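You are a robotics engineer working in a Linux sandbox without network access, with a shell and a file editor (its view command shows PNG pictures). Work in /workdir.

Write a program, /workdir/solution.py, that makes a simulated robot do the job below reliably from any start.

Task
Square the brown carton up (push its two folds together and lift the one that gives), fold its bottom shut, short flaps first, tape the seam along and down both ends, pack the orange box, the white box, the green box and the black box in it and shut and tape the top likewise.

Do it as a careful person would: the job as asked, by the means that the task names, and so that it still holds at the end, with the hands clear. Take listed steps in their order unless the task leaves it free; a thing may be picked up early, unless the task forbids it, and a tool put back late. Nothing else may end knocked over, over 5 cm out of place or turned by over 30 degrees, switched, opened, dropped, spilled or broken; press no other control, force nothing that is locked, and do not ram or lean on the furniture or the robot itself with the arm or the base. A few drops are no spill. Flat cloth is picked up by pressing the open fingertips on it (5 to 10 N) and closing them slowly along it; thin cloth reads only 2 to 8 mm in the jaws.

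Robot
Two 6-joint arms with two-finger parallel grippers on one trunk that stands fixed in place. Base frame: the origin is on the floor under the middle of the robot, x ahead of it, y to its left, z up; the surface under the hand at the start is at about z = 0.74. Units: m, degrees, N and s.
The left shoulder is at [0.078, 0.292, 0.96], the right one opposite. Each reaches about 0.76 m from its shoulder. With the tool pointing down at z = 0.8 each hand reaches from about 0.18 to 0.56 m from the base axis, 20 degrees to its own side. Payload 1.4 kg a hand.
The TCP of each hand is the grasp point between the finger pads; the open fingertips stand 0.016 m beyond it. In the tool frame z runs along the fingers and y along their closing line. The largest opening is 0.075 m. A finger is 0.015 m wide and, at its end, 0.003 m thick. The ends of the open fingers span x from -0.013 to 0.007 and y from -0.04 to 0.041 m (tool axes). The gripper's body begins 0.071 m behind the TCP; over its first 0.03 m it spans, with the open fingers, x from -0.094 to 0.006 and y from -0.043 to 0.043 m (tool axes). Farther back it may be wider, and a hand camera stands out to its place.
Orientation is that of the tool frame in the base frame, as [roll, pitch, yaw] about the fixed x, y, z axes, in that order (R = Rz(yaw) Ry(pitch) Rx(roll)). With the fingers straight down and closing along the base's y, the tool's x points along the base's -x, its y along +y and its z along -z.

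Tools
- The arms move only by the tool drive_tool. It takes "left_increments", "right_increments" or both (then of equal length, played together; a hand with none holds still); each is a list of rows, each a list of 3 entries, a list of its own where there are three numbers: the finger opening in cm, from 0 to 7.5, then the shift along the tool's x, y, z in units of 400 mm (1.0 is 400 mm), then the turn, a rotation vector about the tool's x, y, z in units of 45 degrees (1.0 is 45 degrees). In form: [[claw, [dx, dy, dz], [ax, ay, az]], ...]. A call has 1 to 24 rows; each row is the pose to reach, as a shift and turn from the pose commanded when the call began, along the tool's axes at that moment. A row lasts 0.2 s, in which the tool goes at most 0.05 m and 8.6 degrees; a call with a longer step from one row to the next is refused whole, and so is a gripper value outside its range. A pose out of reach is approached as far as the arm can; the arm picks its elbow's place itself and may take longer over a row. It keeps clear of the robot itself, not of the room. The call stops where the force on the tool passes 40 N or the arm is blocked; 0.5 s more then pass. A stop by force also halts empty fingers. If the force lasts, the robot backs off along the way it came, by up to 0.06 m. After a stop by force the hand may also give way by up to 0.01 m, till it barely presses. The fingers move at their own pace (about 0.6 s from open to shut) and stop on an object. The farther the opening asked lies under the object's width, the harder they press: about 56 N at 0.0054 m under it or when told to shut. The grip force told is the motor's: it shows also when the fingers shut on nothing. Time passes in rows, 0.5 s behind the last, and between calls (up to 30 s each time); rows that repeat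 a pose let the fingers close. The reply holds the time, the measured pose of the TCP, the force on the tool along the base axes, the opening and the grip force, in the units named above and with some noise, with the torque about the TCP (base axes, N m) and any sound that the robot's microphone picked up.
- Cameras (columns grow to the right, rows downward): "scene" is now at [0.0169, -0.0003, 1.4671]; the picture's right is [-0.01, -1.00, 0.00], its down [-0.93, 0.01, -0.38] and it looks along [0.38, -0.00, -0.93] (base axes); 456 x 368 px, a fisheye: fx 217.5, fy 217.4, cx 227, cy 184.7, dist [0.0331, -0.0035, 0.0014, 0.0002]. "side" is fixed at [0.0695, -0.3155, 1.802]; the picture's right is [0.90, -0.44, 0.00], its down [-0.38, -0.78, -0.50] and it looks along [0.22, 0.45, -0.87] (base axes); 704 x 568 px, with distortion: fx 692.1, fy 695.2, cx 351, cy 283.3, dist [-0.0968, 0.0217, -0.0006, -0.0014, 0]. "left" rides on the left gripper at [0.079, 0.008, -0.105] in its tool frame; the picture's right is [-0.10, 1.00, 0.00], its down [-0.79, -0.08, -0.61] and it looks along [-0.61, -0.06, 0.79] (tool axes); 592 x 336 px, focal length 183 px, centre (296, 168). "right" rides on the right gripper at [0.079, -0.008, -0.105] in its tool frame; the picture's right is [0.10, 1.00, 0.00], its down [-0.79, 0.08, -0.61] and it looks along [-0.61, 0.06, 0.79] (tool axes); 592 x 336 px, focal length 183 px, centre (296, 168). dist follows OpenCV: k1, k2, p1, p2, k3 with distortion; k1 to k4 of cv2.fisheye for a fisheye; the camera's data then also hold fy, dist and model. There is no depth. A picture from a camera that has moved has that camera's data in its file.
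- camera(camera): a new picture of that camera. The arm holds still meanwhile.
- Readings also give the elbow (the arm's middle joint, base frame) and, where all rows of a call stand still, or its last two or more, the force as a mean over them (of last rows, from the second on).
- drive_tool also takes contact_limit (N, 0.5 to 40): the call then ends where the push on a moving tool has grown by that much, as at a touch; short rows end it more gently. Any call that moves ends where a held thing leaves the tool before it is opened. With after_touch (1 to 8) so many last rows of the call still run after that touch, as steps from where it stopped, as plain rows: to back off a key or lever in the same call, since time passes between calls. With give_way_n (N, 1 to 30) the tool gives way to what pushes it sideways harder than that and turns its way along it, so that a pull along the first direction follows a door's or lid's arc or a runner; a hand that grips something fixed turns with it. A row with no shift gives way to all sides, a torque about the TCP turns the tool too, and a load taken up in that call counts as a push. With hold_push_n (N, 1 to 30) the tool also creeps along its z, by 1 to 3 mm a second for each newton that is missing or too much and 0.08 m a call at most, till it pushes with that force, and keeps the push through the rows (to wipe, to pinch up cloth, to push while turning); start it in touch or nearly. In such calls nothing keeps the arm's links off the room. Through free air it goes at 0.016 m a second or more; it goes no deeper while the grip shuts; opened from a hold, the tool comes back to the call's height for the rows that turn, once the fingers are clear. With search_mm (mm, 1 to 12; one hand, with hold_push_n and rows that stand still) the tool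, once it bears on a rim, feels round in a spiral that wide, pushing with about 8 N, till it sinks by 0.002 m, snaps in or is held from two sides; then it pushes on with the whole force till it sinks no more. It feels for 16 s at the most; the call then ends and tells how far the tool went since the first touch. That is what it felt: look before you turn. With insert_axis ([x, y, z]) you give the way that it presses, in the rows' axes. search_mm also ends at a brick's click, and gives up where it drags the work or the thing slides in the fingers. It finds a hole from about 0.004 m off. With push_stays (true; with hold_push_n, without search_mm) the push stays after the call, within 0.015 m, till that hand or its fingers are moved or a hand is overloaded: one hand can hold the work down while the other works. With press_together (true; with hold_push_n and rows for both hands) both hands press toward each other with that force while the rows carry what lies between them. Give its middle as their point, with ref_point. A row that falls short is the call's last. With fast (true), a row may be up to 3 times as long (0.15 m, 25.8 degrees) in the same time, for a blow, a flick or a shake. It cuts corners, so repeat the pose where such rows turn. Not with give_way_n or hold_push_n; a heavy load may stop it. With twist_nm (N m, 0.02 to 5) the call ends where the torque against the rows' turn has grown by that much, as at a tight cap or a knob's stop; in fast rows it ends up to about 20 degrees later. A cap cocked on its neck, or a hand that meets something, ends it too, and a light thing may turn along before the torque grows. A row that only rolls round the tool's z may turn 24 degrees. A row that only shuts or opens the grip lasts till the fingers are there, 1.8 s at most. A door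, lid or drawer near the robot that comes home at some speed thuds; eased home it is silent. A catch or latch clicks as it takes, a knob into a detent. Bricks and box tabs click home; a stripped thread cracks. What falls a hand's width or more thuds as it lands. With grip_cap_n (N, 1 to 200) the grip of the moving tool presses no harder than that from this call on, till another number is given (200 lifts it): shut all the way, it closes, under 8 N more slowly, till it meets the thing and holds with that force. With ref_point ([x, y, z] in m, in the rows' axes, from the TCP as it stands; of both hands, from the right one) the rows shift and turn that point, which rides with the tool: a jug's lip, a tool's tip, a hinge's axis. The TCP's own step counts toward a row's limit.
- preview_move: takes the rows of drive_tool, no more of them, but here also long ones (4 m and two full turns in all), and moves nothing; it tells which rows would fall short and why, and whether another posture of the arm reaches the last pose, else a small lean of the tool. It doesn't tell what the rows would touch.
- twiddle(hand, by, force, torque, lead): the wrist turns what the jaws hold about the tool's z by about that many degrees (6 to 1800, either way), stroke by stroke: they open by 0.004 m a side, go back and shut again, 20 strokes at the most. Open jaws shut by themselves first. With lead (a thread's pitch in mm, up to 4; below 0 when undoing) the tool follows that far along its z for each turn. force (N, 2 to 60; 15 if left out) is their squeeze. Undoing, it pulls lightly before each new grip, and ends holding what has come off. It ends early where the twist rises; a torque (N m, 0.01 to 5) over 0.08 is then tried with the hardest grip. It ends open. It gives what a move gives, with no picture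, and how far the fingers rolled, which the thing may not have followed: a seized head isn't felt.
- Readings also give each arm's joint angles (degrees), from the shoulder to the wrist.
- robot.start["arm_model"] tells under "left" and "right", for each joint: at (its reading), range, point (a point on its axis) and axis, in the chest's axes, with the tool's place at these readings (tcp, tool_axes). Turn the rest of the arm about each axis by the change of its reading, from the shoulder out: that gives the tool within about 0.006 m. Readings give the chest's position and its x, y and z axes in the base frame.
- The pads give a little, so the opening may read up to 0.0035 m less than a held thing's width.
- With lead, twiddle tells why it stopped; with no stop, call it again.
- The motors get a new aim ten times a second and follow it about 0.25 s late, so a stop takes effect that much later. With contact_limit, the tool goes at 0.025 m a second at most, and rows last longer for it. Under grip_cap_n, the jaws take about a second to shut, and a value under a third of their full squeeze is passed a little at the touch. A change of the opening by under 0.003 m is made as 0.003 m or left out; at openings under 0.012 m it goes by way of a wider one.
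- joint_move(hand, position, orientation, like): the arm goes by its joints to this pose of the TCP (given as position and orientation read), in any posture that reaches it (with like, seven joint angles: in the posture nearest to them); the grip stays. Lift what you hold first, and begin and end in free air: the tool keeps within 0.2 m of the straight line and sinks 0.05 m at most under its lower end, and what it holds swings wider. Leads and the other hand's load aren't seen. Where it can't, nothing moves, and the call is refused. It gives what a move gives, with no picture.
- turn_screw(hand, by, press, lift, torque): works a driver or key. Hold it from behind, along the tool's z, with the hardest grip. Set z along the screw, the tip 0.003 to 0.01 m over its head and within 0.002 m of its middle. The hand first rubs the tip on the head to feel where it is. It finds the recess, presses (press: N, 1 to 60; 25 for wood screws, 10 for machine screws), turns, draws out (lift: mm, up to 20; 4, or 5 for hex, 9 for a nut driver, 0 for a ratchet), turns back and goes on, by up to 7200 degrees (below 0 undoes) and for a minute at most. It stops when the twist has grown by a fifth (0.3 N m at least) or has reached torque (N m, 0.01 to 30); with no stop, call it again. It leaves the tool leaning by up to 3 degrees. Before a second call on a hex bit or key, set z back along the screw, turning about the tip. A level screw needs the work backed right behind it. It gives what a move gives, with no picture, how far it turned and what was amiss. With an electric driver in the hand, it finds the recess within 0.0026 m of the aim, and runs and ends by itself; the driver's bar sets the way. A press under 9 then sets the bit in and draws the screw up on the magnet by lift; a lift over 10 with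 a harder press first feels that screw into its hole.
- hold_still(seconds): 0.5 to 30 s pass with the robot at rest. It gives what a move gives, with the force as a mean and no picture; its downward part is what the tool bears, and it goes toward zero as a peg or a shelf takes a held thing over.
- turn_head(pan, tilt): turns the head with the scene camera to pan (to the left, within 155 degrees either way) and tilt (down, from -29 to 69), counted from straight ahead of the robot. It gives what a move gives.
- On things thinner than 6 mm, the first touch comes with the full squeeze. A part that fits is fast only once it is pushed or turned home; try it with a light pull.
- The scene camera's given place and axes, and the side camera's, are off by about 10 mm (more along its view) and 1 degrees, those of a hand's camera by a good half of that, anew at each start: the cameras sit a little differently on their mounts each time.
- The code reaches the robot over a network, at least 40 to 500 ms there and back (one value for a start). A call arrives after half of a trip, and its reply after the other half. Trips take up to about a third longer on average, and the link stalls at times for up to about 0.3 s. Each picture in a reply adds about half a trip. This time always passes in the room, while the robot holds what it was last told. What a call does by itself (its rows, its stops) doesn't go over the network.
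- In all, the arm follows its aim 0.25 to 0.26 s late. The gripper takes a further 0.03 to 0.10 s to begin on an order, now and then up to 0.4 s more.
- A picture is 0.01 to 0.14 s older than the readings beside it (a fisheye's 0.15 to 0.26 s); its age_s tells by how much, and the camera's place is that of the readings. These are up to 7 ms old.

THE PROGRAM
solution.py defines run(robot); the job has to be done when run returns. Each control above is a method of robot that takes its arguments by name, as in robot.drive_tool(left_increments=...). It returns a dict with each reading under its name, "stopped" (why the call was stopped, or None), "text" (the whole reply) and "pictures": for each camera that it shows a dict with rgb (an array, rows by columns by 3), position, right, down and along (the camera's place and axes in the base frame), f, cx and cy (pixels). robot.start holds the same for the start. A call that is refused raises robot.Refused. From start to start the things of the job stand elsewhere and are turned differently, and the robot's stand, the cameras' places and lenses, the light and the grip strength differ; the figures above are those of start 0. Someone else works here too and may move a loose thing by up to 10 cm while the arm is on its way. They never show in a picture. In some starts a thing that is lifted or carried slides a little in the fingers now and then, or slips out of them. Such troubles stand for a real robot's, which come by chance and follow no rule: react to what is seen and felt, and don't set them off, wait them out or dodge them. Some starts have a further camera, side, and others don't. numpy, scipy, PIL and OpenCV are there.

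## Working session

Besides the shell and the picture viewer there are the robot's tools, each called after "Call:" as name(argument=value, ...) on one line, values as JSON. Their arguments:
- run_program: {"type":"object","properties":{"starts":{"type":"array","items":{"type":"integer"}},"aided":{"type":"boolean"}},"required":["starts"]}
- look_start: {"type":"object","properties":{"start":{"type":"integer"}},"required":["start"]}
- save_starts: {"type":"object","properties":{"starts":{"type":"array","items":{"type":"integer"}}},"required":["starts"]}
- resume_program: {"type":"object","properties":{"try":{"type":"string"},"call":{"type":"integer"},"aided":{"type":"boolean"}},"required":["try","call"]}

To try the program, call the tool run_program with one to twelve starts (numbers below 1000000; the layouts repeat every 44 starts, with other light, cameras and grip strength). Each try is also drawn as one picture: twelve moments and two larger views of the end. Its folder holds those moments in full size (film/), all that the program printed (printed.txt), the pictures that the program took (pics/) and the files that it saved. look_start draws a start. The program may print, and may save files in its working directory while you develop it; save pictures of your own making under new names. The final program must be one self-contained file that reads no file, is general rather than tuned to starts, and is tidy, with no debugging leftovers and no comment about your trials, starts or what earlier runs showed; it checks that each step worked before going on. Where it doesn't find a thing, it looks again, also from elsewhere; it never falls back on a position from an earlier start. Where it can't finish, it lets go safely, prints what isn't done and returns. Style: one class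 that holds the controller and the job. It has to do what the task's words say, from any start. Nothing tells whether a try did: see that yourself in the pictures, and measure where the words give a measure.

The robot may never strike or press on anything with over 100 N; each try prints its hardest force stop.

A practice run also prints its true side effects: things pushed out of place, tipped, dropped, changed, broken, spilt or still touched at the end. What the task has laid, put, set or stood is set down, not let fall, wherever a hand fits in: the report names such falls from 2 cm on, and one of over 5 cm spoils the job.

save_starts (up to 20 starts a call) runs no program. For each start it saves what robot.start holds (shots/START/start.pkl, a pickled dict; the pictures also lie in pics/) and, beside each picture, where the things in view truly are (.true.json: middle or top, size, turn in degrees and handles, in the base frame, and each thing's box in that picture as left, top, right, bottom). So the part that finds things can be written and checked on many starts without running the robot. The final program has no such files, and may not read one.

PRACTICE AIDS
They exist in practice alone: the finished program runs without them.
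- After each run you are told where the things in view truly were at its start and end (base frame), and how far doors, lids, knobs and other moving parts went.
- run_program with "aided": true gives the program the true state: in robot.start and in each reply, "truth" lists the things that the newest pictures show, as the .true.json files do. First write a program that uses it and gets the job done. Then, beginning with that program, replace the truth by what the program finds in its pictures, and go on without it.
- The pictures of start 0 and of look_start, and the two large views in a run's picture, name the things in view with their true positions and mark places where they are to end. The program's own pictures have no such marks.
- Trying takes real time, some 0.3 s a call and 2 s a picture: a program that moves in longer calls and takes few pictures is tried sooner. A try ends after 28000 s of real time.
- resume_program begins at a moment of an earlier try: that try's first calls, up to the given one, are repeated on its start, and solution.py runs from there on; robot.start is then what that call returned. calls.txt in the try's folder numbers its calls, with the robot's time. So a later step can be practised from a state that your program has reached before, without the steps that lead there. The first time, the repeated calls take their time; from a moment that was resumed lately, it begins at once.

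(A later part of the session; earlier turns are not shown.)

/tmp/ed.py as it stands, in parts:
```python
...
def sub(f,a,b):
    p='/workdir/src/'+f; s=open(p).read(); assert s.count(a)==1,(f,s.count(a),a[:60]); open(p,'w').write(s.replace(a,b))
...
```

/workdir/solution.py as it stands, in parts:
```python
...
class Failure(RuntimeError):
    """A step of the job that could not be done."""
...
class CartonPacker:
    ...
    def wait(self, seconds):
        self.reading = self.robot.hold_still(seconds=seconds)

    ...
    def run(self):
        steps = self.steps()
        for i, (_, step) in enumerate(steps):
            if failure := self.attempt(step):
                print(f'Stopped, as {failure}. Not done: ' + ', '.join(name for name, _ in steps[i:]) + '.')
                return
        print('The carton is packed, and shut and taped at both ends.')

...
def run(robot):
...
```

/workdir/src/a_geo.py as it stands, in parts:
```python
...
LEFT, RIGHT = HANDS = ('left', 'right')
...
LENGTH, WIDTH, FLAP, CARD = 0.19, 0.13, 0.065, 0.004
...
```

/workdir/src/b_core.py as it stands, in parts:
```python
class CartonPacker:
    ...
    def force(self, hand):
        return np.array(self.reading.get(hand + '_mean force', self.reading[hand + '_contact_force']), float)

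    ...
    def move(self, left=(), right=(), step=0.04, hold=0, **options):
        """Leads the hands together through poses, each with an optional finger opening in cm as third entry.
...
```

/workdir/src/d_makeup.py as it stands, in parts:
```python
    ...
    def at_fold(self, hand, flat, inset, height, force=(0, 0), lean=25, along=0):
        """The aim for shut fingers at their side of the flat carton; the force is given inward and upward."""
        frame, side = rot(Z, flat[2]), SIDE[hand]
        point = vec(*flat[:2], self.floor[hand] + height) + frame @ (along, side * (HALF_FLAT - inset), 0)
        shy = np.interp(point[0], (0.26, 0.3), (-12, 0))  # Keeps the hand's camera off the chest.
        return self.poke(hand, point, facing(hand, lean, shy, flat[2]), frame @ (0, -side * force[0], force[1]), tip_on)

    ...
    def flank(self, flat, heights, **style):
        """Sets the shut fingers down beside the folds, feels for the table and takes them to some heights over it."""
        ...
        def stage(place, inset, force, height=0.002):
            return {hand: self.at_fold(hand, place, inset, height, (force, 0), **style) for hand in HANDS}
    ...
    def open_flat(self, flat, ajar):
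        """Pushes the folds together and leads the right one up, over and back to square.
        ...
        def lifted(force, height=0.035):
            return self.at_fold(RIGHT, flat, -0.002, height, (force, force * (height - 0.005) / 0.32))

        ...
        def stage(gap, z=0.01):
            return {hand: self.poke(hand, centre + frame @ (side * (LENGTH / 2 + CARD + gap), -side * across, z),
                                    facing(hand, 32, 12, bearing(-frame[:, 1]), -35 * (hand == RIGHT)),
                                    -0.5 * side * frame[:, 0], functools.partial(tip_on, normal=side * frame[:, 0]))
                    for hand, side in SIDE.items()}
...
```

```bash
cd /workdir; diff /tmp/d_makeup_old.py src/d_makeup.py; grep -n "def " src/d_makeup.py
```

```text
48,49c48,52
<     def open_flat(self, flat):
<         """Pushes the folds together and leads the right one up, over and back to square."""
---
>     def open_flat(self, flat, ajar):
>         """Pushes the folds together and leads the right one up, over and back to square.
> 
>         The left fingers keep low, as a push on the upper ply holds the carton shut. One that is ajar needs little force.
>         """
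51c54
<             return self.at_fold(LEFT, flat, -0.003, 0.002, (force, -0.15 * force), lean)
---
>             return self.at_fold(LEFT, flat, -0.003, -0.0005, (force, -0.15 * force), lean)
67c70
<             for forces in ((8, 12), (16, 20), (23, 27)):
---
>             for forces in [(8, 10)] if ajar else [(8, 12), (16, 20), (23, 27)]:
85a89,95
>     def find_opening(self):
>         """The (x, y, yaw) that the lying carton would have if it were pressed flat, and the angle that it is open by."""
>         angles = {functools.partial(lying, fold=angle): angle for angle in (2, 11, 22, 35, 52, 72, 90)}
>         place = self.seek_carton('lying carton', angles, ((0.38, 0.03, 0), 0.26, 60))
>         angle = angles[self.shape]
>         return place - WIDTH / 2 * (1 - np.cos(np.radians(angle))) * rot(Z, place[2]) @ Y, angle
> 
87,89c97,101
<         """Brings the flat carton to the middle, clear of the gun and the tote, and opens it into a tube."""
<         for _ in range(4):
<             flat = self.find_flat()
---
>         """Brings the flat carton to the middle, clear of the gun and the tote, and opens it till it stays a tube."""
>         for _ in range(5):
>             flat, angle = self.find_opening() if self.flat is None else (self.find_flat(), 0)
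>             if angle > 60:
>                 return
91,94c103
<             if np.all(np.abs(flat - goal) < (0.02, 0.025, 8)):
<                 self.open_flat(flat)
<                 self.park(*HANDS)
<                 self.find_tube()
---
>             if angle > 5 or np.all(np.abs(flat - goal) < (0.02, 0.025, 8)):
96,97c105,107
<                 return
<             self.shift_flat(flat, goal)
---
>                 self.open_flat(flat, angle > 5)
>             else:
>                 self.shift_flat(flat, goal)
99c109
<         raise Failure('the flat carton could not be brought to the middle')
---
>         raise Failure('the carton could not be squared up')
3:    def at_fold(self, hand, flat, inset, height, force=(0, 0), lean=25, along=0):
10:    def sole(self, hand):
15:    def flank(self, flat, heights, **style):
17:        def beside(gap, height=None):
32:    def shift_flat(self, flat, goal):
40:        def stage(place, inset, force, height=0.002):
48:    def open_flat(self, flat, ajar):
53:        def left(force, lean=25):
56:        def right(angle, force):
64:        def lifted(force, height=0.035):
89:    def find_opening(self):
96:    def square_up(self):
111:    def find_tube(self):
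116:    def find_carton(self, stance, *states):
122:    def place_carton(self, stance, *states):
134:    def slide_carton(self, start, goal, width, height):
143:    def flap_hold(self, yaw, tilt):
147:    def stand_up(self):
178:    def at_walls(self, walls, x, z, gap=0, force=0, twists=(0, 0)):
186:    def pinch(self, walls, x, z):
194:    def unpinch(self, walls):
201:    def find_stance(self):
203:        def find(view):
213:    def roll_over(self, stance):
228:        def rolled(angles):
237:    def turn_over(self):
245:    def at_flap(self, hand, carton, wall, angle, axes, force=0, out=0.05, off=0.003, along=0, across=0):
254:    def at_short_flap(self, hand, carton, angle, force=0, out=None, **where):
261:    def at_long_flap(self, hand, carton, angle, force=0, out=0.048, off=0.004, **where):
266:    def push_short_flaps(self, stage, seconds):
276:    def true_up(self):
278:        def stage(gap, z=0.01):
297:    def fold_short_flaps(self):
301:        def stage(*push, **where):
308:    def reach_long_flaps(self, carton, *hands):
309:        def stage(**where):
317:    def push_long_flap(self, hand, carton, steadying):
326:    def fold_long_flaps(self, carton, steadying, retreat):
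328:        def holding(rise, across=0):
341:    def fold_bottom(self):
348:    def fold_top(self):
353:        def near(angle, force=0, out=0.05, **where):
358:        def holding(rise, across=0):
```

```bash
cd /workdir; sed -n 1,330p src/d_makeup.py
```

```text
    # ---- Squaring the carton up and standing it on end ----

    def at_fold(self, hand, flat, inset, height, force=(0, 0), lean=25, along=0):
        """The aim for shut fingers at their side of the flat carton; the force is given inward and upward."""
        frame, side = rot(Z, flat[2]), SIDE[hand]
        point = vec(*flat[:2], self.floor[hand] + height) + frame @ (along, side * (HALF_FLAT - inset), 0)
        shy = np.interp(point[0], (0.26, 0.3), (-12, 0))  # Keeps the hand's camera off the chest.
        return self.poke(hand, point, facing(hand, lean, shy, flat[2]), frame @ (0, -side * force[0], force[1]), tip_on)

    def sole(self, hand):
        """The height of the lowest corner of the shut fingers."""
        position, axes = self.pose(hand)
        return position[2] - tip_on(0 * Z, axes)[0][2]

    def flank(self, flat, heights, **style):
        """Sets the shut fingers down beside the folds, feels for the table and takes them to some heights over it."""
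        def beside(gap, height=None):
            return {hand: self.at_fold(hand, flat, -gap, height or heights[hand], **style) for hand in HANDS}
        self.floor = dict.fromkeys(HANDS, TABLE)
        self.swing(**beside(0.018, 0.1))
        self.move(**beside(0.018, 0.04), hold=1)
        self.confirm_carton()
        self.settle(**beside(0.018, 0.016), tries=1)
        self.move(**beside(0.018, -0.008), step=0.004, hold=2)
        touched = {hand: self.sole(hand) + 0.001 for hand in HANDS}
        self.floor = dict(touched)
        for gap in (0.018, 0.013, 0.009, 0.006):
            self.move(**beside(gap), hold=1)
            errors = {hand: touched[hand] + heights[hand] - self.sole(hand) for hand in HANDS}
            self.floor = {hand: self.floor[hand] + 0.7 * errors[hand] for hand in HANDS}

    def shift_flat(self, flat, goal):
        """Slides the flat carton to another (x, y, yaw) between the fingertips.

        One that lies close to the chest is taken by its far end, and kept farther from the tote.
        """
        close = float(flat[0] - HALF_FLAT * abs(np.sin(np.radians(flat[2]))) < 0.29)
        style, goal = dict(lean=15, along=0.085 * close), goal + 0.045 * close * Y

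        def stage(place, inset, force, height=0.002):
            return {hand: self.at_fold(hand, place, inset, height, (force, 0), **style) for hand in HANDS}
        self.flank(flat, dict.fromkeys(HANDS, 0.002), **style)
        self.follow([stage(flat, 0, 2), stage(flat, 0, 7)], step=0.004, hold=1)
        self.follow([stage(place, 0, 7) for place in np.linspace(flat, goal, 7)[1:]], step=0.012, hold=1)
        self.follow([stage(goal, 0, 0), stage(goal, -0.012, 0, 0.004)], step=0.006)
        self.follow([stage(goal, -0.02, 0, 0.1)])

    def open_flat(self, flat, ajar):
        """Pushes the folds together and leads the right one up, over and back to square.

        The left fingers keep low, as a push on the upper ply holds the carton shut. One that is ajar needs little force.
        """
        def left(force, lean=25):
            return self.at_fold(LEFT, flat, -0.003, -0.0005, (force, -0.15 * force), lean)

        def right(angle, force):
            cos, sin = np.cos(np.radians(angle)), np.sin(np.radians(angle))
            out = np.interp(angle, (30, 90, 145), (WIDTH, 0.118, 0.108))
            if angle < 90:
                return self.at_fold(RIGHT, flat, WIDTH * (1 - cos), 0.002 + WIDTH * (sin - 1) + out,
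                                    (force, force * WIDTH * sin / (LENGTH + WIDTH * cos)))
            return self.at_fold(RIGHT, flat, WIDTH - 0.002 - out * cos, 0.002 + out * sin, (force * sin, force * cos))

        def lifted(force, height=0.035):
            return self.at_fold(RIGHT, flat, -0.002, height, (force, force * (height - 0.005) / 0.32))

        self.flank(flat, {LEFT: 0.002, RIGHT: 0.005})
        self.move([left(1), left(8)], [lifted(1, 0.005), lifted(8, 0.005)], step=0.006, hold=1)
        with contextlib.suppress(Stopped):
            for forces in [(8, 10)] if ajar else [(8, 12), (16, 20), (23, 27)]:
                self.move([left(force) for force in forces], [lifted(force) for force in forces], step=0.008, hold=2)
        arc = ((17, 12, 25), (22, 8, 25), (35, 6, 28), (45, 4, 31), (60, 3, 35))
        self.follow([{LEFT: left(force, lean), RIGHT: right(angle, force)} for angle, force, lean in arc],
                    step=0.01, hold=1)
        if np.linalg.norm(self.tip(LEFT) - self.tip(RIGHT)) > 0.305:
            self.move(left(4), [right(angle, 4) for angle in (40, 20, 3)], step=0.01)
            raise Failure('the carton did not open')
        self.move([left(3, 40)], [right(angle, 3) for angle in (75, 90, 100, 110)], step=0.01, hold=1)
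        self.move([self.at_fold(LEFT, flat, -0.05, 0.05, lean=40), self.at_fold(LEFT, flat, -0.09, 0.2)], step=0.03)
        for angle in (120, 128, 133, 137, 141):
            self.move(right=right(angle, 3), step=0.008, hold=2)
            if angle > 130 and np.linalg.norm(self.force(RIGHT)) > 12:
                break
        self.wait(20)
        self.move(right=[self.at_fold(RIGHT, flat, WIDTH - 0.002 - 0.097 * np.cos(angle), 0.002 + 0.097 * np.sin(angle))
                         for angle in np.radians(range(135, 69, -13))], step=0.01)
        self.move(right=self.at_fold(RIGHT, flat, 0.06, 0.2))

    def find_opening(self):
        """The (x, y, yaw) that the lying carton would have if it were pressed flat, and the angle that it is open by."""
        angles = {functools.partial(lying, fold=angle): angle for angle in (2, 11, 22, 35, 52, 72, 90)}
        place = self.seek_carton('lying carton', angles, ((0.38, 0.03, 0), 0.26, 60))
        angle = angles[self.shape]
        return place - WIDTH / 2 * (1 - np.cos(np.radians(angle))) * rot(Z, place[2]) @ Y, angle

    def square_up(self):
        """Brings the flat carton to the middle, clear of the gun and the tote, and opens it till it stays a tube."""
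        for _ in range(5):
            flat, angle = self.find_opening() if self.flat is None else (self.find_flat(), 0)
            if angle > 60:
                return
            goal = vec(np.clip(min(flat[0], self.tote[0] - 0.15), 0.35, 0.43), self.gun_place[1] - 0.375, 0)
            if angle > 5 or np.all(np.abs(flat - goal) < (0.02, 0.025, 8)):
                self.flat = None
                self.open_flat(flat, angle > 5)
            else:
                self.shift_flat(flat, goal)
            self.park(*HANDS)
        raise Failure('the carton could not be squared up')

    def find_tube(self):
        """The (x, y, yaw) of the opened carton, which either lies on its side or stands on its flaps."""
        return self.seek_carton('opened carton', [functools.partial(lying, fold=90), on_flaps],
                                ((*self.spot[:2], 0), 0.14, 36), ((*self.spot[:2], 0), 0.24, 90))

    def find_carton(self, stance, *states):
        """The (centre, axes) of the carton standing on_flaps or upright, with its upper flaps in one of some states."""
        shapes = [functools.partial(stance, upper=flaps) for flaps in states]
        yaw = self.seek_carton('standing carton', shapes, (self.spot, 0.14, 36), (self.spot, 0.24, 90))[2]
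        return frame_of(self.solids, yaw)

    def place_carton(self, stance, *states):
        """The same, after bringing the carton to its spot if it stands too far off that."""
        for _ in range(4):
            centre, frame = self.find_carton(stance, *states)
            place = vec(*centre[:2], bearing(frame[:, 0]))
            if np.all(np.abs(place - self.spot) < (0.022, 0.022, 6)):
                return centre, frame
            crosswise = vec(0, 0, 90 * round((place[2] - 8) / 90))
            self.slide_carton(place - crosswise, self.spot - crosswise, LENGTH if crosswise.any() else WIDTH,
                              centre[2] - TABLE + 0.025)
        raise Failure('the carton could not be brought to its spot')

    def slide_carton(self, start, goal, width, height):
        """Takes the carton by two opposite walls from one (x, y, yaw) toward another, just clear of the mat."""
        start, goal = vec(*start, width), vec(*goal[:2], np.clip(goal[2], -45, 61), width)
        along = np.clip(0.35 - start[0] + width / 2 * abs(np.sin(np.radians(start[2]))), 0, 0.03)
        self.pinch(start, along, height)
        self.follow([self.at_walls(place, along, height + 0.012, force=5) for place in np.linspace(start, goal, 5)]
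                    + [self.at_walls(goal, along, height - 0.002, force=5)], step=0.008, hold=1)
        self.unpinch(goal)

    def flap_hold(self, yaw, tilt):
        """The right hand's axes on the right long flap of a carton whose seam has some yaw."""
        return facing(RIGHT, 20, tilt, yaw - 90, -90)

    def stand_up(self):
        """Lifts the lying tube by its upper bottom flap, so that it hangs bottom up, and stands it on its spot."""
        (x, y, yaw), spot = self.find_tube(), self.spot
        if self.shape is on_flaps:
            return
        if not 0.33 < x < 0.47 or yaw > 15:
            self.slide_carton((x, y, yaw), (0.39, spot[1], 0), LENGTH, 0.07)
            x, y, yaw = self.find_tube()
        frame = rot(Z, yaw)
        grasp = vec(x, y, TABLE + 0.006 + WIDTH) + frame @ (0.025 - HINGES[0] - FLAP, -0.01, 0)
        axes = self.flap_hold(yaw + 90, 50)
        before = grasp - 0.03 * axes[:, 2]
        self.swing(right=(before + 0.07 * Z, axes, OPEN))
        self.move(right=(before, axes), step=0.02, hold=1)
        self.confirm_carton()
        self.move(right=(grasp, axes), step=0.02, hold=1)
        rise = frame @ (0.01, 0, 0.034)
        self.move(right=[(grasp + rise * share, axes, OPEN * (1 - share)) for share in np.arange(1, 7) / 6], hold=3)
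        if self.opening(RIGHT) < 0.002:
            raise Failure('the flap was missed')
        start, end = (grasp + rise) * (1, 1, 0), vec(*spot[:2], 0) + rot(Z, spot[2]) @ (0.012, -WIDTH / 2 - 0.003, 0)
        way = ((0, 0, 0.965, 45), (0.15, 0, 1.0, 30), (0.45, 0.2, 1.005, 12), (0.85, 0.7, 0.99, -3), (1, 1, 0.975, -9))
        self.move(right=[(start + (end - start) * share + height * Z,
                          self.flap_hold(np.interp(turn, (0, 1), (yaw + 90, spot[2])), tilt))
                         for share, turn, height, tilt in way], step=0.02, hold=1)
        self.move(right=(end + 0.954 * Z, self.flap_hold(spot[2], -9)), step=0.004, hold=2)
        self.grip(RIGHT, 4)
        self.move(right=self.shifted(RIGHT, -0.07 * self.aim[RIGHT][1][:, 2]))
        self.park(RIGHT)
        self.find_carton(on_flaps, ALL_UP)

    def at_walls(self, walls, x, z, gap=0, force=0, twists=(0, 0)):
        """The aims for both hands' shut fingers on two opposite walls, given by their (x, y, yaw, distance)."""
        frame = rot(Z, walls[2])
        return {hand: self.poke(hand, vec(*walls[:2], TABLE) + frame @ (x, side * (walls[3] / 2 + 0.008 + gap), z),
                                rot(frame[:, 1], twist) @ facing(hand, 42, 15, np.clip(walls[2], -20, 30) + 20 * side),
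                                frame @ (0, -side * force, 0.06 * force))
                for (hand, side), twist in zip(SIDE.items(), twists)}

    def pinch(self, walls, x, z):
        """Takes the carton between the fingertips, some way along its walls and over the table."""
        self.swing(**self.at_walls(walls, x, 0.2, 0.04))
        self.move(**self.at_walls(walls, x, z, 0.025), hold=1)
        self.confirm_carton()
        self.settle(**self.at_walls(walls, x, z, 0.008))
        self.follow([self.at_walls(walls, x, z, force=force) for force in (1, 5)], step=0.004, hold=1)

    def unpinch(self, walls):
        x, _, z = ((self.tip(LEFT) + self.tip(RIGHT)) / 2 - (*walls[:2], TABLE)) @ rot(Z, walls[2])
        self.follow([self.at_walls(walls, x, z + rise, gap, force) for rise, gap, force in
                     ((-0.001, 0, 1), (0, 0.012, 0), (0.02, 0.04, 0))], step=0.008)
        self.follow([self.at_walls(walls, x, 0.22, 0.05)])
        self.park(*HANDS)

    def find_stance(self):
        """Tells how the carton with its taped bottom stands: on_flaps, on_end or upright."""
        def find(view):
            place, score = fit_carton(view, upright, self.spot, 0.18, 36)
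            on_end_score = fit_carton(view, on_end, self.spot, 0.18, 36)[1]
            if max(score, on_end_score) < 0.7:
                return None
            if on_end_score > score - 0.15:
                return on_end
            return on_flaps if tape_cover(view, frame_of(on_flaps(*place), place[2]), SEAM) > 0.6 else upright
        return self.seek('standing carton', find)

    def roll_over(self, stance):
        """Pinches the long walls off centre, lifts till the carton swings round, and rolls it onto its bottom."""
        back, inward, half = 0.024, 0.034, LENGTH / 2 + CARD
        radius = np.hypot(half + back, inward + HINGES[0] + CARD / 2)
        x, z = (-back, HINGES[0] + FLAP - inward) if stance is on_flaps else (-inward, half + back)
        centre, frame = self.find_carton(stance, SHUT if stance is on_flaps else ALL_UP)
        start, walls = vec(*centre[:2], bearing(frame[:, 0]), WIDTH), vec(*self.spot + 0.012 * X, WIDTH)
        self.pinch(start, x, z)
        for share in (0.35, 0.65, 1):
            self.move(**self.at_walls(start, x + 0.02 * share, z + (radius + 0.035 - z) * share, force=5),
                      step=0.01, hold=1)
        # Twisting the fingertips against each other frees the carton from their friction.
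        self.follow([self.at_walls(walls, -half - 0.005, radius + 0.035, force=5, twists=twists)
                     for twists in ((0, 0), (-12, 24), (24, -12), (24, 24))], step=0.015, hold=8)

        def rolled(angles):
            return [self.at_walls(walls, radius * np.sin(np.radians(angle)) - half, radius * np.cos(np.radians(angle)),
                                  force=5, twists=[np.interp(angle, (20, 45), (24, 0))] * 2) for angle in angles]
        self.follow([self.at_walls(walls, -half - 0.005, radius + 0.01, force=5, twists=(24, 24)),
                     *rolled(range(15, 44, 7))], step=0.008)
        with contextlib.suppress(Stopped):
            self.follow(rolled(range(48, 69, 5)), step=0.003, contact_limit=10)
        self.unpinch(walls)

    def turn_over(self):
        if (stance := self.find_stance()) is not upright:
            self.roll_over(stance)
            if self.find_stance() is not upright:
                raise Failure('the carton did not turn over')

    # ---- Flaps ----

    def at_flap(self, hand, carton, wall, angle, axes, force=0, out=0.05, off=0.003, along=0, across=0):
        """The aim for a fingertip that presses on the outside of an upper flap, folded in by an angle."""
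        centre, frame = carton
        normal = frame @ rot(Z, 90 * wall) @ -Y
        hinge = centre + normal * ((WIDTH, LENGTH)[wall % 2] + CARD) / 2 + HINGES[wall] * Z
        fold = rot(np.cross(Z, normal), -angle)
        point = hinge + fold @ (out * Z + off * normal) + along * frame[:, wall % 2]
        return self.poke(hand, point, axes, across * frame[:, 1] - force * fold @ normal)

    def at_short_flap(self, hand, carton, angle, force=0, out=None, **where):
        """The left hand works on the far short flap and the right one on the near one, their pushes head on."""
        wall, leans, roll = (1, (25, 15, -2), 0) if hand == LEFT else (3, (28, 18, 1), -10)
        axes = facing(hand, np.interp(angle, (100, 135, 165), leans), 12.5, bearing(-carton[1][:, 1]), roll)
        out = out or np.interp(angle, (100, 135), (0.05, 0.04))
        return self.at_flap(hand, carton, wall, angle, axes, force, out, along=0.02, **where)

    def at_long_flap(self, hand, carton, angle, force=0, out=0.048, off=0.004, **where):
        wall, tilt, skew = (2, np.interp(angle, (10, 60), (15, 6)), 0) if hand == LEFT else (0, 15, -10)
        axes = facing(hand, np.interp(angle, (10, 90), (65, 42)), tilt, bearing(carton[1][:, 0]) + skew)
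        return self.at_flap(hand, carton, wall, angle, axes, force, out, off, 0.008, **where)

    def push_short_flaps(self, stage, seconds):
        """Folds both short flaps at once through stage(angle, force), and holds them at the end."""
        self.swing(**stage(0, out=0.11, off=0.035))
        self.move(**stage(0, off=0.02), hold=1)
        self.confirm_carton()
        self.settle(**stage(0, off=0.009))
        self.follow([stage(angle, np.interp(angle, (0, 25, 120, 165), (0, 2.5, 2.5, 4.5))) for angle in range(0, 166, 15)],
                    step=0.007, hold=1)
        self.wait(seconds)

    def true_up(self):
        """Pushes the standing tube's sharp corners together till it is square; tells where it then stands."""
        def stage(gap, z=0.01):
            return {hand: self.poke(hand, centre + frame @ (side * (LENGTH / 2 + CARD + gap), -side * across, z),
                                    facing(hand, 32, 12, bearing(-frame[:, 1]), -35 * (hand == RIGHT)),
                                    -0.5 * side * frame[:, 0], functools.partial(tip_on, normal=side * frame[:, 0]))
                    for hand, side in SIDE.items()}
        for depth in (0.003, 0.005, 0.007, 0.009):
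            centre, frame = self.place_carton(on_flaps, ALL_UP, HALF_IN, SHORT_IN)
            if abs(self.skew) < 4.5:
                return centre, frame
            across = 0.05 * np.sign(self.skew)
            self.swing(**stage(0.035, 0.15))
            self.move(**stage(0.025), hold=1)
            self.confirm_carton()
            self.settle(**stage(0.016))
            self.move(**stage(-depth), step=0.003, hold=1)
            self.follow([stage(0.025), stage(0.035, 0.15)], step=0.02)
            self.park(*HANDS)
        raise Failure('the carton stays out of square')

    def fold_short_flaps(self):
        """Folds both short bottom flaps in, and far enough down that they stay level."""
        carton = self.true_up()

        def stage(*push, **where):
            return {hand: self.at_short_flap(hand, carton, *push, **where) for hand in HANDS}
        self.push_short_flaps(stage, 3)
        self.follow([stage(angle) for angle in range(150, 59, -15)], step=0.012)
        self.move(**stage(60, out=0.07, off=0.09))
        self.park(*HANDS)

    def reach_long_flaps(self, carton, *hands):
        def stage(**where):
            return {hand: self.at_long_flap(hand, carton, 0, **where) for hand in hands}
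        self.swing(**stage(out=0.13, off=0.05))
        self.move(**stage(off=0.035), hold=1)
        if hands == HANDS:
            self.confirm_carton()
        self.settle(**stage(off=0.018), tolerance=0.002)

    def push_long_flap(self, hand, carton, steadying):
        """Folds a long flap flat; steadying(across) aims the other hand, which takes up the sideways push."""
        for group in (((-10, 0), (0, 1), (10, 4), (20, 6)), ((30, 6), (45, 5)), ((60, 5), (75, 5), (90, 5))):
            self.follow([{hand: self.at_long_flap(hand, carton, angle, force, 0.05),
                          OTHER[hand]: steadying(force * np.cos(np.radians(angle)))} for angle, force in group],
                        step=0.006, hold=1)
            if np.linalg.norm(self.pose(hand)[0] - self.at_long_flap(hand, carton, group[-1][0], 0, 0.05)[0]) > 0.02:
                raise Failure('a long flap did not fold')

    def fold_long_flaps(self, carton, steadying, retreat):
        """Folds the left long flap while the right hand steadies the carton, holds it down, and folds the right one."""
        def holding(rise, across=0):
            return self.at_long_flap(LEFT, carton, 90, 12, 0.05, 0.004 + rise, across=-across)
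        self.push_long_flap(LEFT, carton, steadying)
```

```bash
cd /workdir; cat > /tmp/e1.py <<'EOF'
exec(open('/workdir/dev/ed.py').read())
f='/workdir/src/d_makeup.py'
sub(f,'''    def open_flat(self, flat, ajar):
        """Pushes the folds together and leads the right one up, over and back to square.

        The left fingers keep low, as a push on the upper ply holds the carton shut. One that is ajar needs little force.
        """
        def left(force, lean=25):
            return self.at_fold(LEFT, flat, -0.003, -0.0005, (force, -0.15 * force), lean)
''','''    def open_flat(self, flat, ajar):
        """Pushes the folds together and leads the right one up, over and back to square.

        The left fingers keep low, as a push on the upper ply holds the carton shut. A carton that is already ajar by
        some angle is led on gently from there.
        """
        def left(force, lean=25):
            return self.at_fold(LEFT, flat, -0.003, 0, (force, -0.15 * force), lean)
''')
sub(f,'''        self.flank(flat, {LEFT: 0.002, RIGHT: 0.005})
        self.move([left(1), left(8)], [lifted(1, 0.005), lifted(8, 0.005)], step=0.006, hold=1)
        with contextlib.suppress(Stopped):
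            for forces in [(8, 10)] if ajar else [(8, 12), (16, 20), (23, 27)]:
                self.move([left(force) for force in forces], [lifted(force) for force in forces], step=0.008, hold=2)
        arc = ((17, 12, 25), (22, 8, 25), (35, 6, 28), (45, 4, 31), (60, 3, 35))
''','''        self.flank(flat, {LEFT: 0, RIGHT: 0.005})
        arc = [(17, 12, 25), (22, 8, 25), (35, 6, 28), (45, 4, 31), (60, 3, 35)]
        if ajar:
            self.move(right=self.at_fold(RIGHT, flat, -0.01, WIDTH * np.sin(np.radians(ajar))), step=0.02)
            arc = [(ajar, 0, 25), (ajar, 3, 25)] + [stage for stage in arc if stage[0] > ajar]
        else:
            self.move([left(1), left(8)], [lifted(1, 0.005), lifted(8, 0.005)], step=0.006, hold=1)
            with contextlib.suppress(Stopped):
                for forces in ((8, 12), (16, 20), (23, 27)):
                    self.move([left(force) for force in forces], [lifted(force) for force in forces], step=0.008, hold=2)
''')
sub(f,'''            if angle > 5 or np.all(np.abs(flat - goal) < (0.02, 0.025, 8)):
                self.flat = None
                self.open_flat(flat, angle > 5)
''','''            if angle or np.all(np.abs(flat - goal) < (0.02, 0.025, 8)):
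                self.flat = None
                self.open_flat(flat, angle)
''')
sub(f,'''        angles = {functools.partial(lying, fold=angle): angle for angle in (2, 11, 22, 35, 52, 72, 90)}''',
'''        angles = {functools.partial(lying, fold=max(angle, 2)): angle for angle in (0, 11, 22, 35, 52, 72, 90)}''')
EOF
python3 /tmp/e1.py; cat /tmp/body_ajar.py; cat dev/mk3.sh; grep -n "WIDTH\b.*=" src/a_geo.py | head; grep -n "def lying" -A22 src/a_geo.py; cat src/g_job.py
```

```text
LAST='squared'
def main(b):
    b.robot.dump=lambda *a:None
    follow=b.follow; k=[0]
    def cutoff(stages,**o):
        k[0]+=1
        if k[0]==1: follow(stages[:2],**o); raise Failure('cut 1')
        if k[0]==2: follow(stages,**o); b.wait(12); raise Failure('cut 2')
        follow(stages,**o)
    b.follow=cutoff
    b.run()
#!/bin/bash
# usage: mk3.sh run/start mark clock... < body : resume state of a dev run at other clocks (for resuming plain runs)
cd /workdir
dev/mk2.sh $1 $2
shift; shift
python3 - "$@" <<'P'
import sys,re
s=open('/workdir/solution.py').read(); first,rest=s.split('\n',1)
R=eval(first[8:]); open('/workdir/solution.py','w').write('RESUMES=%r\n'%[(float(t),R[0][1]) for t in sys.argv[1:]]+rest)
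P
35:LENGTH, WIDTH, FLAP, CARD = 0.19, 0.13, 0.065, 0.004
234:def lying(x, y, yaw, skew=0, fold=2):
235-    """The solids of the carton on its side, with its bottom toward the robot; flat unless a fold is given."""
236-    fold += skew * np.sin(np.radians(fold))
237-    centre = vec(x, y, TABLE + CARD + WIDTH / 2 * np.sin(np.radians(fold)))
238-    return carton_solids(centre, rot(Z, yaw) @ np.c_[-Y, Z, -X], fold)
239-
240-
241-def on_flaps(x, y, yaw, skew=0, upper=ALL_UP):
242-    """The solids of the carton standing on its open flaps, out of square by a skew."""
243-    return carton_solids(vec(x, y, TABLE + HINGES[0] + FLAP), rot(Z, yaw), 90 + skew, upper)
244-
245-
246-def upright(x, y, yaw, skew=0, upper=ALL_UP):
247-    """The solids of the carton standing on its shut bottom."""
248-    return carton_solids(vec(x, y, TABLE + HINGES[0] + CARD / 4), rot(Z, yaw), 90 + skew, upper, SHUT)
249-
250-
251-def on_end(x, y, yaw, skew=0, upper=ALL_UP):
252-    """The solids of the carton standing on a short wall, with its open top toward the robot."""
253-    return carton_solids(vec(x, y, TABLE + LENGTH / 2 + CARD), rot(Z, yaw) @ rot(Y, -90), 90 + skew, upper, SHUT)
254-
255-
256-def frame_of(solids, yaw):
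    # ---- The job ----

    def let_go(self):
        """Sets down what the hands hold and takes them clear."""
        gun_aloft = self.burden[LEFT] and self.holds_gun() and self.pose(LEFT)[0][2] > TABLE + 0.06
        if not gun_aloft:
            self.burden[LEFT] = None
            for hand in HANDS:
                if self.claw[hand] == 0 and self.opening(hand) > 0.002:
                    with contextlib.suppress(Stopped):
                        self.lower(hand, 0.25, 5, 0.005)
                    self.grip(hand, self.opening(hand) * 100 + 1.2)
        self.back_off(*HANDS)
        self.park(RIGHT)
        if gun_aloft:
            self.put_gun_down()
        self.park(LEFT)

    def attempt(self, step):
        """Carries out a step, again from its beginning if it fails; tells the last failure, or None."""
        mishaps = Failure, self.robot.Refused, ValueError, IndexError, cv2.error
        for _ in range(6):
            try:
                return step()
            except mishaps as error:
                failure = error
                with contextlib.suppress(*mishaps):
                    self.let_go()
        return failure

    def steps(self):
        return [('calibrating the arms', self.calibrate),
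                ('finding the things', self.take_stock),
                ('clearing the boxes off the mat', self.line_boxes_up),
                ('squaring the carton up', self.square_up),
                ('standing it on end', self.stand_up),
                ('folding the bottom shut', self.fold_bottom),
                ('taping the bottom', functools.partial(self.tape_seam, on_flaps)),
                ('turning the carton over', self.turn_over),
                *((f'packing the {colour} box', functools.partial(self.pack_box, colour, berth))
                  for colour, berth in zip(BOXES, self.BERTHS)),
                ('folding the top shut', self.fold_top),
                ('taping the top', functools.partial(self.tape_seam, upright)),
                ('putting the tape gun back', lambda: self.shift_gun(self.gun_home))]

    def run(self):
        steps = self.steps()
        for i, (_, step) in enumerate(steps):
            if failure := self.attempt(step):
                print(f'Stopped, as {failure}. Not done: ' + ', '.join(name for name, _ in steps[i:]) + '.')
                return
        print('The carton is packed, and shut and taped at both ends.')
Traceback (most recent call last):
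  File "/tmp/e1.py", line 3, in <module>
    sub(f,'''    def open_flat(self, flat, ajar):
    ~~~^^^^^^^^^^^^^^^^^^^^^^^^^^^^^^^^^^^^^^^^^^
  File "<string>", line 3, in sub
FileNotFoundError: [Errno 2] No such file or directory: '/workdir/src//workdir/src/d_makeup.py'
```

```bash
cd /workdir; sed -i "s#f='/workdir/src/d_makeup.py'#f='d_makeup.py'#" /tmp/e1.py; python3 /tmp/e1.py; grep -n "self.flat\b" src/*.py; awk 'length>124{print FILENAME": "FNR}' src/*.py; cat > /tmp/body_ajar.py <<'EOF'
LAST='squared'
def main(b):
    b.robot.dump=lambda *a:None
    follow=b.follow; k=[0]
    def cutoff(stages,**o):
        k[0]+=1
        if k[0]==1: follow(stages[:4],**o); b.wait(8); raise Failure('cut 1')
        follow(stages,**o)
    b.follow=cutoff
    b.run()
EOF
dev/mk3.sh 95/2032 lined 385.8 < /tmp/body_ajar.py; python3 -m py_compile solution.py; cat runs/099*/log.txt 2>/dev/null | cut -c1-160 | tail -40; ls
```

```text
src/b_core.py:22:        self.tote = self.flat = self.spot = self.shape = self.solids = self.skew = self.floor = None
src/c_calib.py:4:        self.flat = self.seek_carton('flat carton', [lying], ((0.38, 0.03, 0), 0.26, 60))
src/c_calib.py:5:        return self.flat
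src/d_makeup.py:104:            flat, angle = self.find_opening() if self.flat is None else (self.find_flat(), 0)
src/d_makeup.py:109:                self.flat = None
src/f_boxes.py:21:        on_flat = self.flat is not None and covers(bounds(self.solids), found)
src/f_boxes.py:176:        if self.flat is not None and self.tip(hand)[0] > 0.5:
src/f_boxes.py:200:        if hand == RIGHT and tilt < 38 or self.flat is None:
src/f_boxes.py:204:            frame, room = rot(Z, self.flat[2])[:2, :2], FLAT[:2] / 2 - 0.055
src/f_boxes.py:205:            relay = self.flat[:2] + frame @ np.clip(((0.38, -0.02) - self.flat[:2]) @ frame, -room, room)
   carton [0.431 0.001 8.314 0.208] 0.48 {'fold': 2}
   carton [0.432 0.003 7.73  0.865] 0.74 {'fold': 11}
   carton [0.428 0.006 7.025 0.478] 0.98 {'fold': 22}
   carton [ 0.425  0.008  6.067 -8.853] 0.81 {'fold': 35}
   carton [ 0.426  0.008  5.53  -8.503] 0.44 {'fold': 52}
   carton [ 0.374 -0.016  6.962 -0.71 ] 0.43 {'fold': 72}
   carton [  0.403  -0.019 -75.093 -13.517] 0.47 {'fold': 90}
   confirm [-0. -0.  0.] [73 72]
#302 heard thud
   carton [  0.451   0.168 -61.536  -0.005] 0.21 {'fold': 2}
   carton [  0.441   0.167 -64.704  -0.02 ] 0.22 {'fold': 11}
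   carton [0.395 0.178 8.777 0.119] 0.37 {'fold': 22}
   carton [ 0.407  0.158 21.44   0.624] 0.24 {'fold': 35}
   carton [ 0.401  0.158 11.01   6.495] 0.90 {'fold': 52}
   carton [  0.4     0.156  10.171 -12.622] 0.89 {'fold': 72}
   carton [ 0.396  0.131  5.114 10.44 ] 0.52 {'fold': 90}
   confirm [ 0.  0. -0.] [76 71]
#310 STOPPED stopped in row 2 (left hand): the force on the tool passed its limit at 50 N (the readings are from after the 
#310 FAILED squared | stopped in row 2 (left hand): the force on the tool passed its limit at 50 N (the readings | play<play<settle<flank<open_flat<square_up
#310  l[0.361 0.306 0.775] F[ 1.  7. 16.] r[ 0.441 -0.043  0.757] F[-3. -1. -0.] right wall=57   
   carton [  0.445   0.172 -57.478  -0.036] 0.19 {'fold': 2}
   carton [  0.441   0.173 -62.448  -0.006] 0.20 {'fold': 11}
   carton [ 0.397  0.177  9.086 -0.105] 0.39 {'fold': 22}
   carton [ 0.408  0.158 20.945  0.308] 0.22 {'fold': 35}
   carton [ 0.401  0.157 10.244  6.695] 0.92 {'fold': 52}
   carton [  0.4     0.156   9.84  -12.896] 0.90 {'fold': 72}
   carton [ 0.395  0.13   4.867 10.353] 0.52 {'fold': 90}
   confirm [-0. -0.  0.] [75 69]
#329 STOPPED stopped in row 2 (left hand): the force on the tool passed its limit at 40 N (the readings are from after the 
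#329 FAILED squared | stopped in row 2 (left hand): the force on the tool passed its limit at 40 N (the readings | play<play<move<settle<flank<open_flat<square_
#329  l[0.367 0.307 0.777] F[3. 4. 4.] r[ 0.437 -0.043  0.772] F[ 0.  0. -0.] right wall=57   
   carton [  0.449   0.167 -64.659   0.016] 0.22 {'fold': 2}
   carton [  0.442   0.167 -64.727   0.029] 0.24 {'fold': 11}
   carton [0.397 0.177 9.432 0.224] 0.36 {'fold': 22}
   carton [ 0.409  0.157 20.882  0.352] 0.22 {'fold': 35}
   carton [ 0.402  0.157 10.296  6.538] 0.86 {'fold': 52}
   carton [  0.401   0.156   9.434 -12.621] 0.88 {'fold': 72}
   carton [ 0.395  0.131  5.122 10.571] 0.51 {'fold': 90}
== MARK squared call 344 t=604
The carton is packed, and shut and taped at both ends.
__pycache__
dev
pics
runs
shots
solution.py
src
start0
vresume 095_start2032 call 218 375.0
```

Call:
resume_program(try="094_start2032", call=227)

```text
start 2032: the program ran to its end; ended at 951 s after 237 calls; force stops 0; side effects: none; picture: runs/100_start2032/film.png
truly, at the start (base frame, m): brown carton middle [0.423, 0.038, 0.742], turned -85.0 degrees; orange box middle [0.659, -0.111, 0.757], turned -6.0 degrees; brown carton inside top [0.384, 0.034, 0.808], turned -85.0 degrees; white box middle [0.591, -0.019, 0.757], turned -79.0 degrees; green box middle [0.614, 0.122, 0.757], turned -162.0 degrees; black box middle [0.722, 0.006, 0.757], turned -77.0 degrees; brown carton back bottom flap middle [0.356, -0.099, 0.75], turned to 0.0 degrees (shut 90.0, open 0.0); brown carton back wall middle [0.435, -0.092, 0.75], turned to 178.0 degrees (shut 90.0, open 0.0); brown carton left bottom flap middle [0.346, 0.061, 0.748], turned to 0.0 degrees (shut 90.0, open 0.0); brown carton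 left wall middle [0.421, 0.068, 0.748], turned to 2.0 degrees (shut 90.0, open 0.0); brown carton front bottom flap middle [0.345, 0.031, 0.742], turned to 0.0 degrees (shut 90.0, open 0.0); brown carton left top flap middle [0.495, 0.074, 0.748], turned to 0.0 degrees (shut 90.0, open 0.0); red tape gun middle [0.482, 0.339, 0.769], turned 12.0 degrees; brown carton back top flap middle [0.513, -0.085, 0.75], turned to 0.0 degrees (shut 90.0, open 0.0); brown carton front top flap middle [0.502, 0.044, 0.742], turned to 0.0 degrees (shut 90.0, open 0.0); roll hub middle [0.39, 0.505, 0.756], turned -90.0 degrees
truly, at the end (base frame, m): orange box middle [0.408, -0.304, 0.757], turned 0.0 degrees; brown carton inside top [0.401, -0.088, 0.808], turned -85.0 degrees; white box middle [0.412, -0.384, 0.757], turned -1.0 degrees; green box middle [0.411, -0.465, 0.757], turned 180.0 degrees; black box middle [0.411, -0.544, 0.757], turned 180.0 degrees; roll hub middle [0.39, 0.505, 0.756], turned -90.0 degrees; clamp disc middle [0.4, 0.645, 0.747], turned -90.0 degrees; white guide roller middle [0.505, 0.485, 0.762], turned -90.0 degrees; guard film roll middle [0.39, 0.785, 0.755], turned -90.0 degrees; red tape gun middle [0.482, 0.339, 0.769], turned 12.0 degrees; brown carton right bottom flap middle [0.374, -0.185, 0.809], turned to -0.1 degrees (shut 90.0, open 0.0)
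truly, parts that move: brown carton back bottom flap turns from 90 (shut) to 0 (open) degrees: 0 at the start, 0 to 0.5 on the way, 0.5 at the end; brown carton back wall turns from 90 (shut) to 0 (open) degrees: 178 at the start, 45 to 178 on the way, 87.7 at the end; brown carton left bottom flap turns from 90 (shut) to 0 (open) degrees: 0 at the start, 0 to 0.3 on the way, 0.3 at the end; brown carton left wall turns from 90 (shut) to 0 (open) degrees: 2 at the start, 2 to 135 on the way, 92.3 at the end; brown carton front bottom flap turns from 90 (shut) to 0 (open) degrees: 0 at the start, 0 to 0.1 on the way, 0.1 at the end; brown carton left top flap turns from 90 (shut) to 0 (open) degrees: 0 at the start, 0 to 3.5 on the way, 1.3 at the end; brown carton back top flap turns from 90 (shut) to 0 (open) degrees: 0 at the start, 0 to 0 on the way, 0 at the end; brown carton front top flap turns from 90 (shut) to 0 (open) degrees: 0 at the start, 0 to 0.4 on the way, 0.3 at the end
```

```bash
cd /workdir; cat runs/100*/log.txt | cut -c1-170 | tail -70; cat runs/100*/printed.txt | tail -5
```

```text
   carton [ 0.432 -0.02   8.796 -0.265] 0.38 {'fold': 72}
   carton [  0.401  -0.031 -77.856 -15.969] 0.59 {'fold': 90}
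   confirm [-0. -0.  0.] [70 70]
   carton [ 0.437 -0.024  8.794  0.189] 0.49 {'fold': 2}
   carton [ 0.435 -0.021  6.685  1.519] 0.85 {'fold': 11}
   carton [ 0.43  -0.019  5.65  -3.629] 0.98 {'fold': 22}
   carton [ 0.43  -0.016  5.548 -4.035] 0.74 {'fold': 35}
   carton [ 0.43  -0.018  5.083 -3.877] 0.36 {'fold': 52}
   carton [ 0.409 -0.035  6.543  0.153] 0.27 {'fold': 72}
   carton [  0.403  -0.041 -78.454 -15.915] 0.58 {'fold': 90}
   confirm [-0. -0. -0.] [71 70]
   carton [ 0.438 -0.036  7.775  0.224] 0.54 {'fold': 2}
   carton [ 0.437 -0.033  5.946  1.347] 0.86 {'fold': 11}
   carton [ 0.432 -0.03   4.933 -3.181] 0.98 {'fold': 22}
   carton [ 0.432 -0.026  4.841 -3.411] 0.75 {'fold': 35}
   carton [  0.431  -0.025   4.055 -10.476] 0.41 {'fold': 52}
   carton [ 0.41  -0.044  5.9    0.021] 0.26 {'fold': 72}
   carton [  0.404  -0.051 -79.058 -15.985] 0.56 {'fold': 90}
   confirm [ 0. -0. -0.] [70 68]
   carton [ 0.441 -0.049  8.043  0.178] 0.50 {'fold': 2}
   carton [ 0.439 -0.045  5.827  1.499] 0.83 {'fold': 11}
   carton [ 0.434 -0.042  4.799 -3.235] 0.98 {'fold': 22}
   carton [ 0.434 -0.038  4.741 -3.431] 0.73 {'fold': 35}
   carton [ 0.432 -0.035  3.387 -7.872] 0.31 {'fold': 52}
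   carton [ 0.409 -0.056  6.401 -0.181] 0.29 {'fold': 72}
   carton [ 0.371 -0.078  4.788  0.296] 0.38 {'fold': 90}
   confirm [-0. -0. -0.] [68 66]
   carton [ 0.441 -0.06   8.347  0.167] 0.49 {'fold': 2}
   carton [ 0.44  -0.058  5.765  1.62 ] 0.79 {'fold': 11}
   carton [ 0.435 -0.055  4.417 -3.152] 0.96 {'fold': 22}
   carton [ 0.435 -0.051  4.405 -3.345] 0.69 {'fold': 35}
   carton [ 0.434 -0.049  2.594 -5.065] 0.29 {'fold': 52}
   carton [ 0.437 -0.065  5.536 -0.536] 0.36 {'fold': 72}
   carton [ 0.372 -0.089  4.021  0.407] 0.36 {'fold': 90}
   confirm [-0. -1. -0.] [68 63]
#369 FAILED squared | the carton could not be squared up | square_up
#369  l[0.173 0.509 0.991] F[1. 1. 0.] r[ 0.164 -0.52   0.996] F[ 1. -1.  0.]    
   carton [ 0.443 -0.074  8.005  0.144] 0.47 {'fold': 2}
   carton [ 0.442 -0.07   5.408  1.692] 0.81 {'fold': 11}
   carton [ 0.436 -0.067  4.124 -2.904] 0.97 {'fold': 22}
   carton [ 0.436 -0.062  4.03  -2.86 ] 0.75 {'fold': 35}
   carton [ 0.435 -0.063  3.586 -5.038] 0.38 {'fold': 52}
   carton [ 0.377 -0.081  4.256 -0.438] 0.42 {'fold': 72}
   carton [ 0.373 -0.099  3.897  0.418] 0.39 {'fold': 90}
   confirm [-0. -0. -0.] [68 66]
   carton [ 0.444 -0.085  8.296  0.147] 0.46 {'fold': 2}
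   carton [ 0.442 -0.082  5.598  1.779] 0.76 {'fold': 11}
   carton [ 0.437 -0.079  4.214 -2.96 ] 0.98 {'fold': 22}
   carton [ 0.437 -0.074  4.043 -2.659] 0.75 {'fold': 35}
   carton [ 0.436 -0.07   3.22  -9.719] 0.41 {'fold': 52}
   carton [ 0.378 -0.091  4.074 -0.472] 0.42 {'fold': 72}
   carton [ 0.374 -0.11   4.029  0.486] 0.40 {'fold': 90}
   confirm [-0. -1. -0.] [68 65]
   carton [ 0.445 -0.098  9.225  0.11 ] 0.41 {'fold': 2}
   carton [ 0.444 -0.095  6.138  1.657] 0.72 {'fold': 11}
   carton [ 0.438 -0.092  4.935 -0.887] 0.97 {'fold': 22}
   carton [ 0.436 -0.087  3.974 -3.349] 0.76 {'fold': 35}
   carton [ 0.436 -0.082  4.556 -9.229] 0.51 {'fold': 52}
   carton [ 0.381 -0.103  4.678 -0.393] 0.44 {'fold': 72}
   carton [ 0.377 -0.121  4.891  0.647] 0.40 {'fold': 90}
   confirm [-0. -0. -0.] [68 64]
   carton [ 0.558 -0.134  2.964 -0.101] 0.38 {'fold': 2}
   carton [ 0.53  -0.048  5.41  -0.134] 0.36 {'fold': 11}
   carton [ 0.473 -0.116 59.234 -0.026] 0.11 {'fold': 22}
   carton [ 0.458 -0.109 62.049 -0.005] 0.11 {'fold': 35}
   carton [ 0.462 -0.048  5.026 -0.205] 0.44 {'fold': 52}
   carton [ 0.439 -0.08   5.155 18.976] 0.89 {'fold': 72}
   carton [ 0.439 -0.08   5.313  0.832] 0.91 {'fold': 90}
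== MARK squared call 455 t=951
The carton is packed, and shut and taped at both ends.
```

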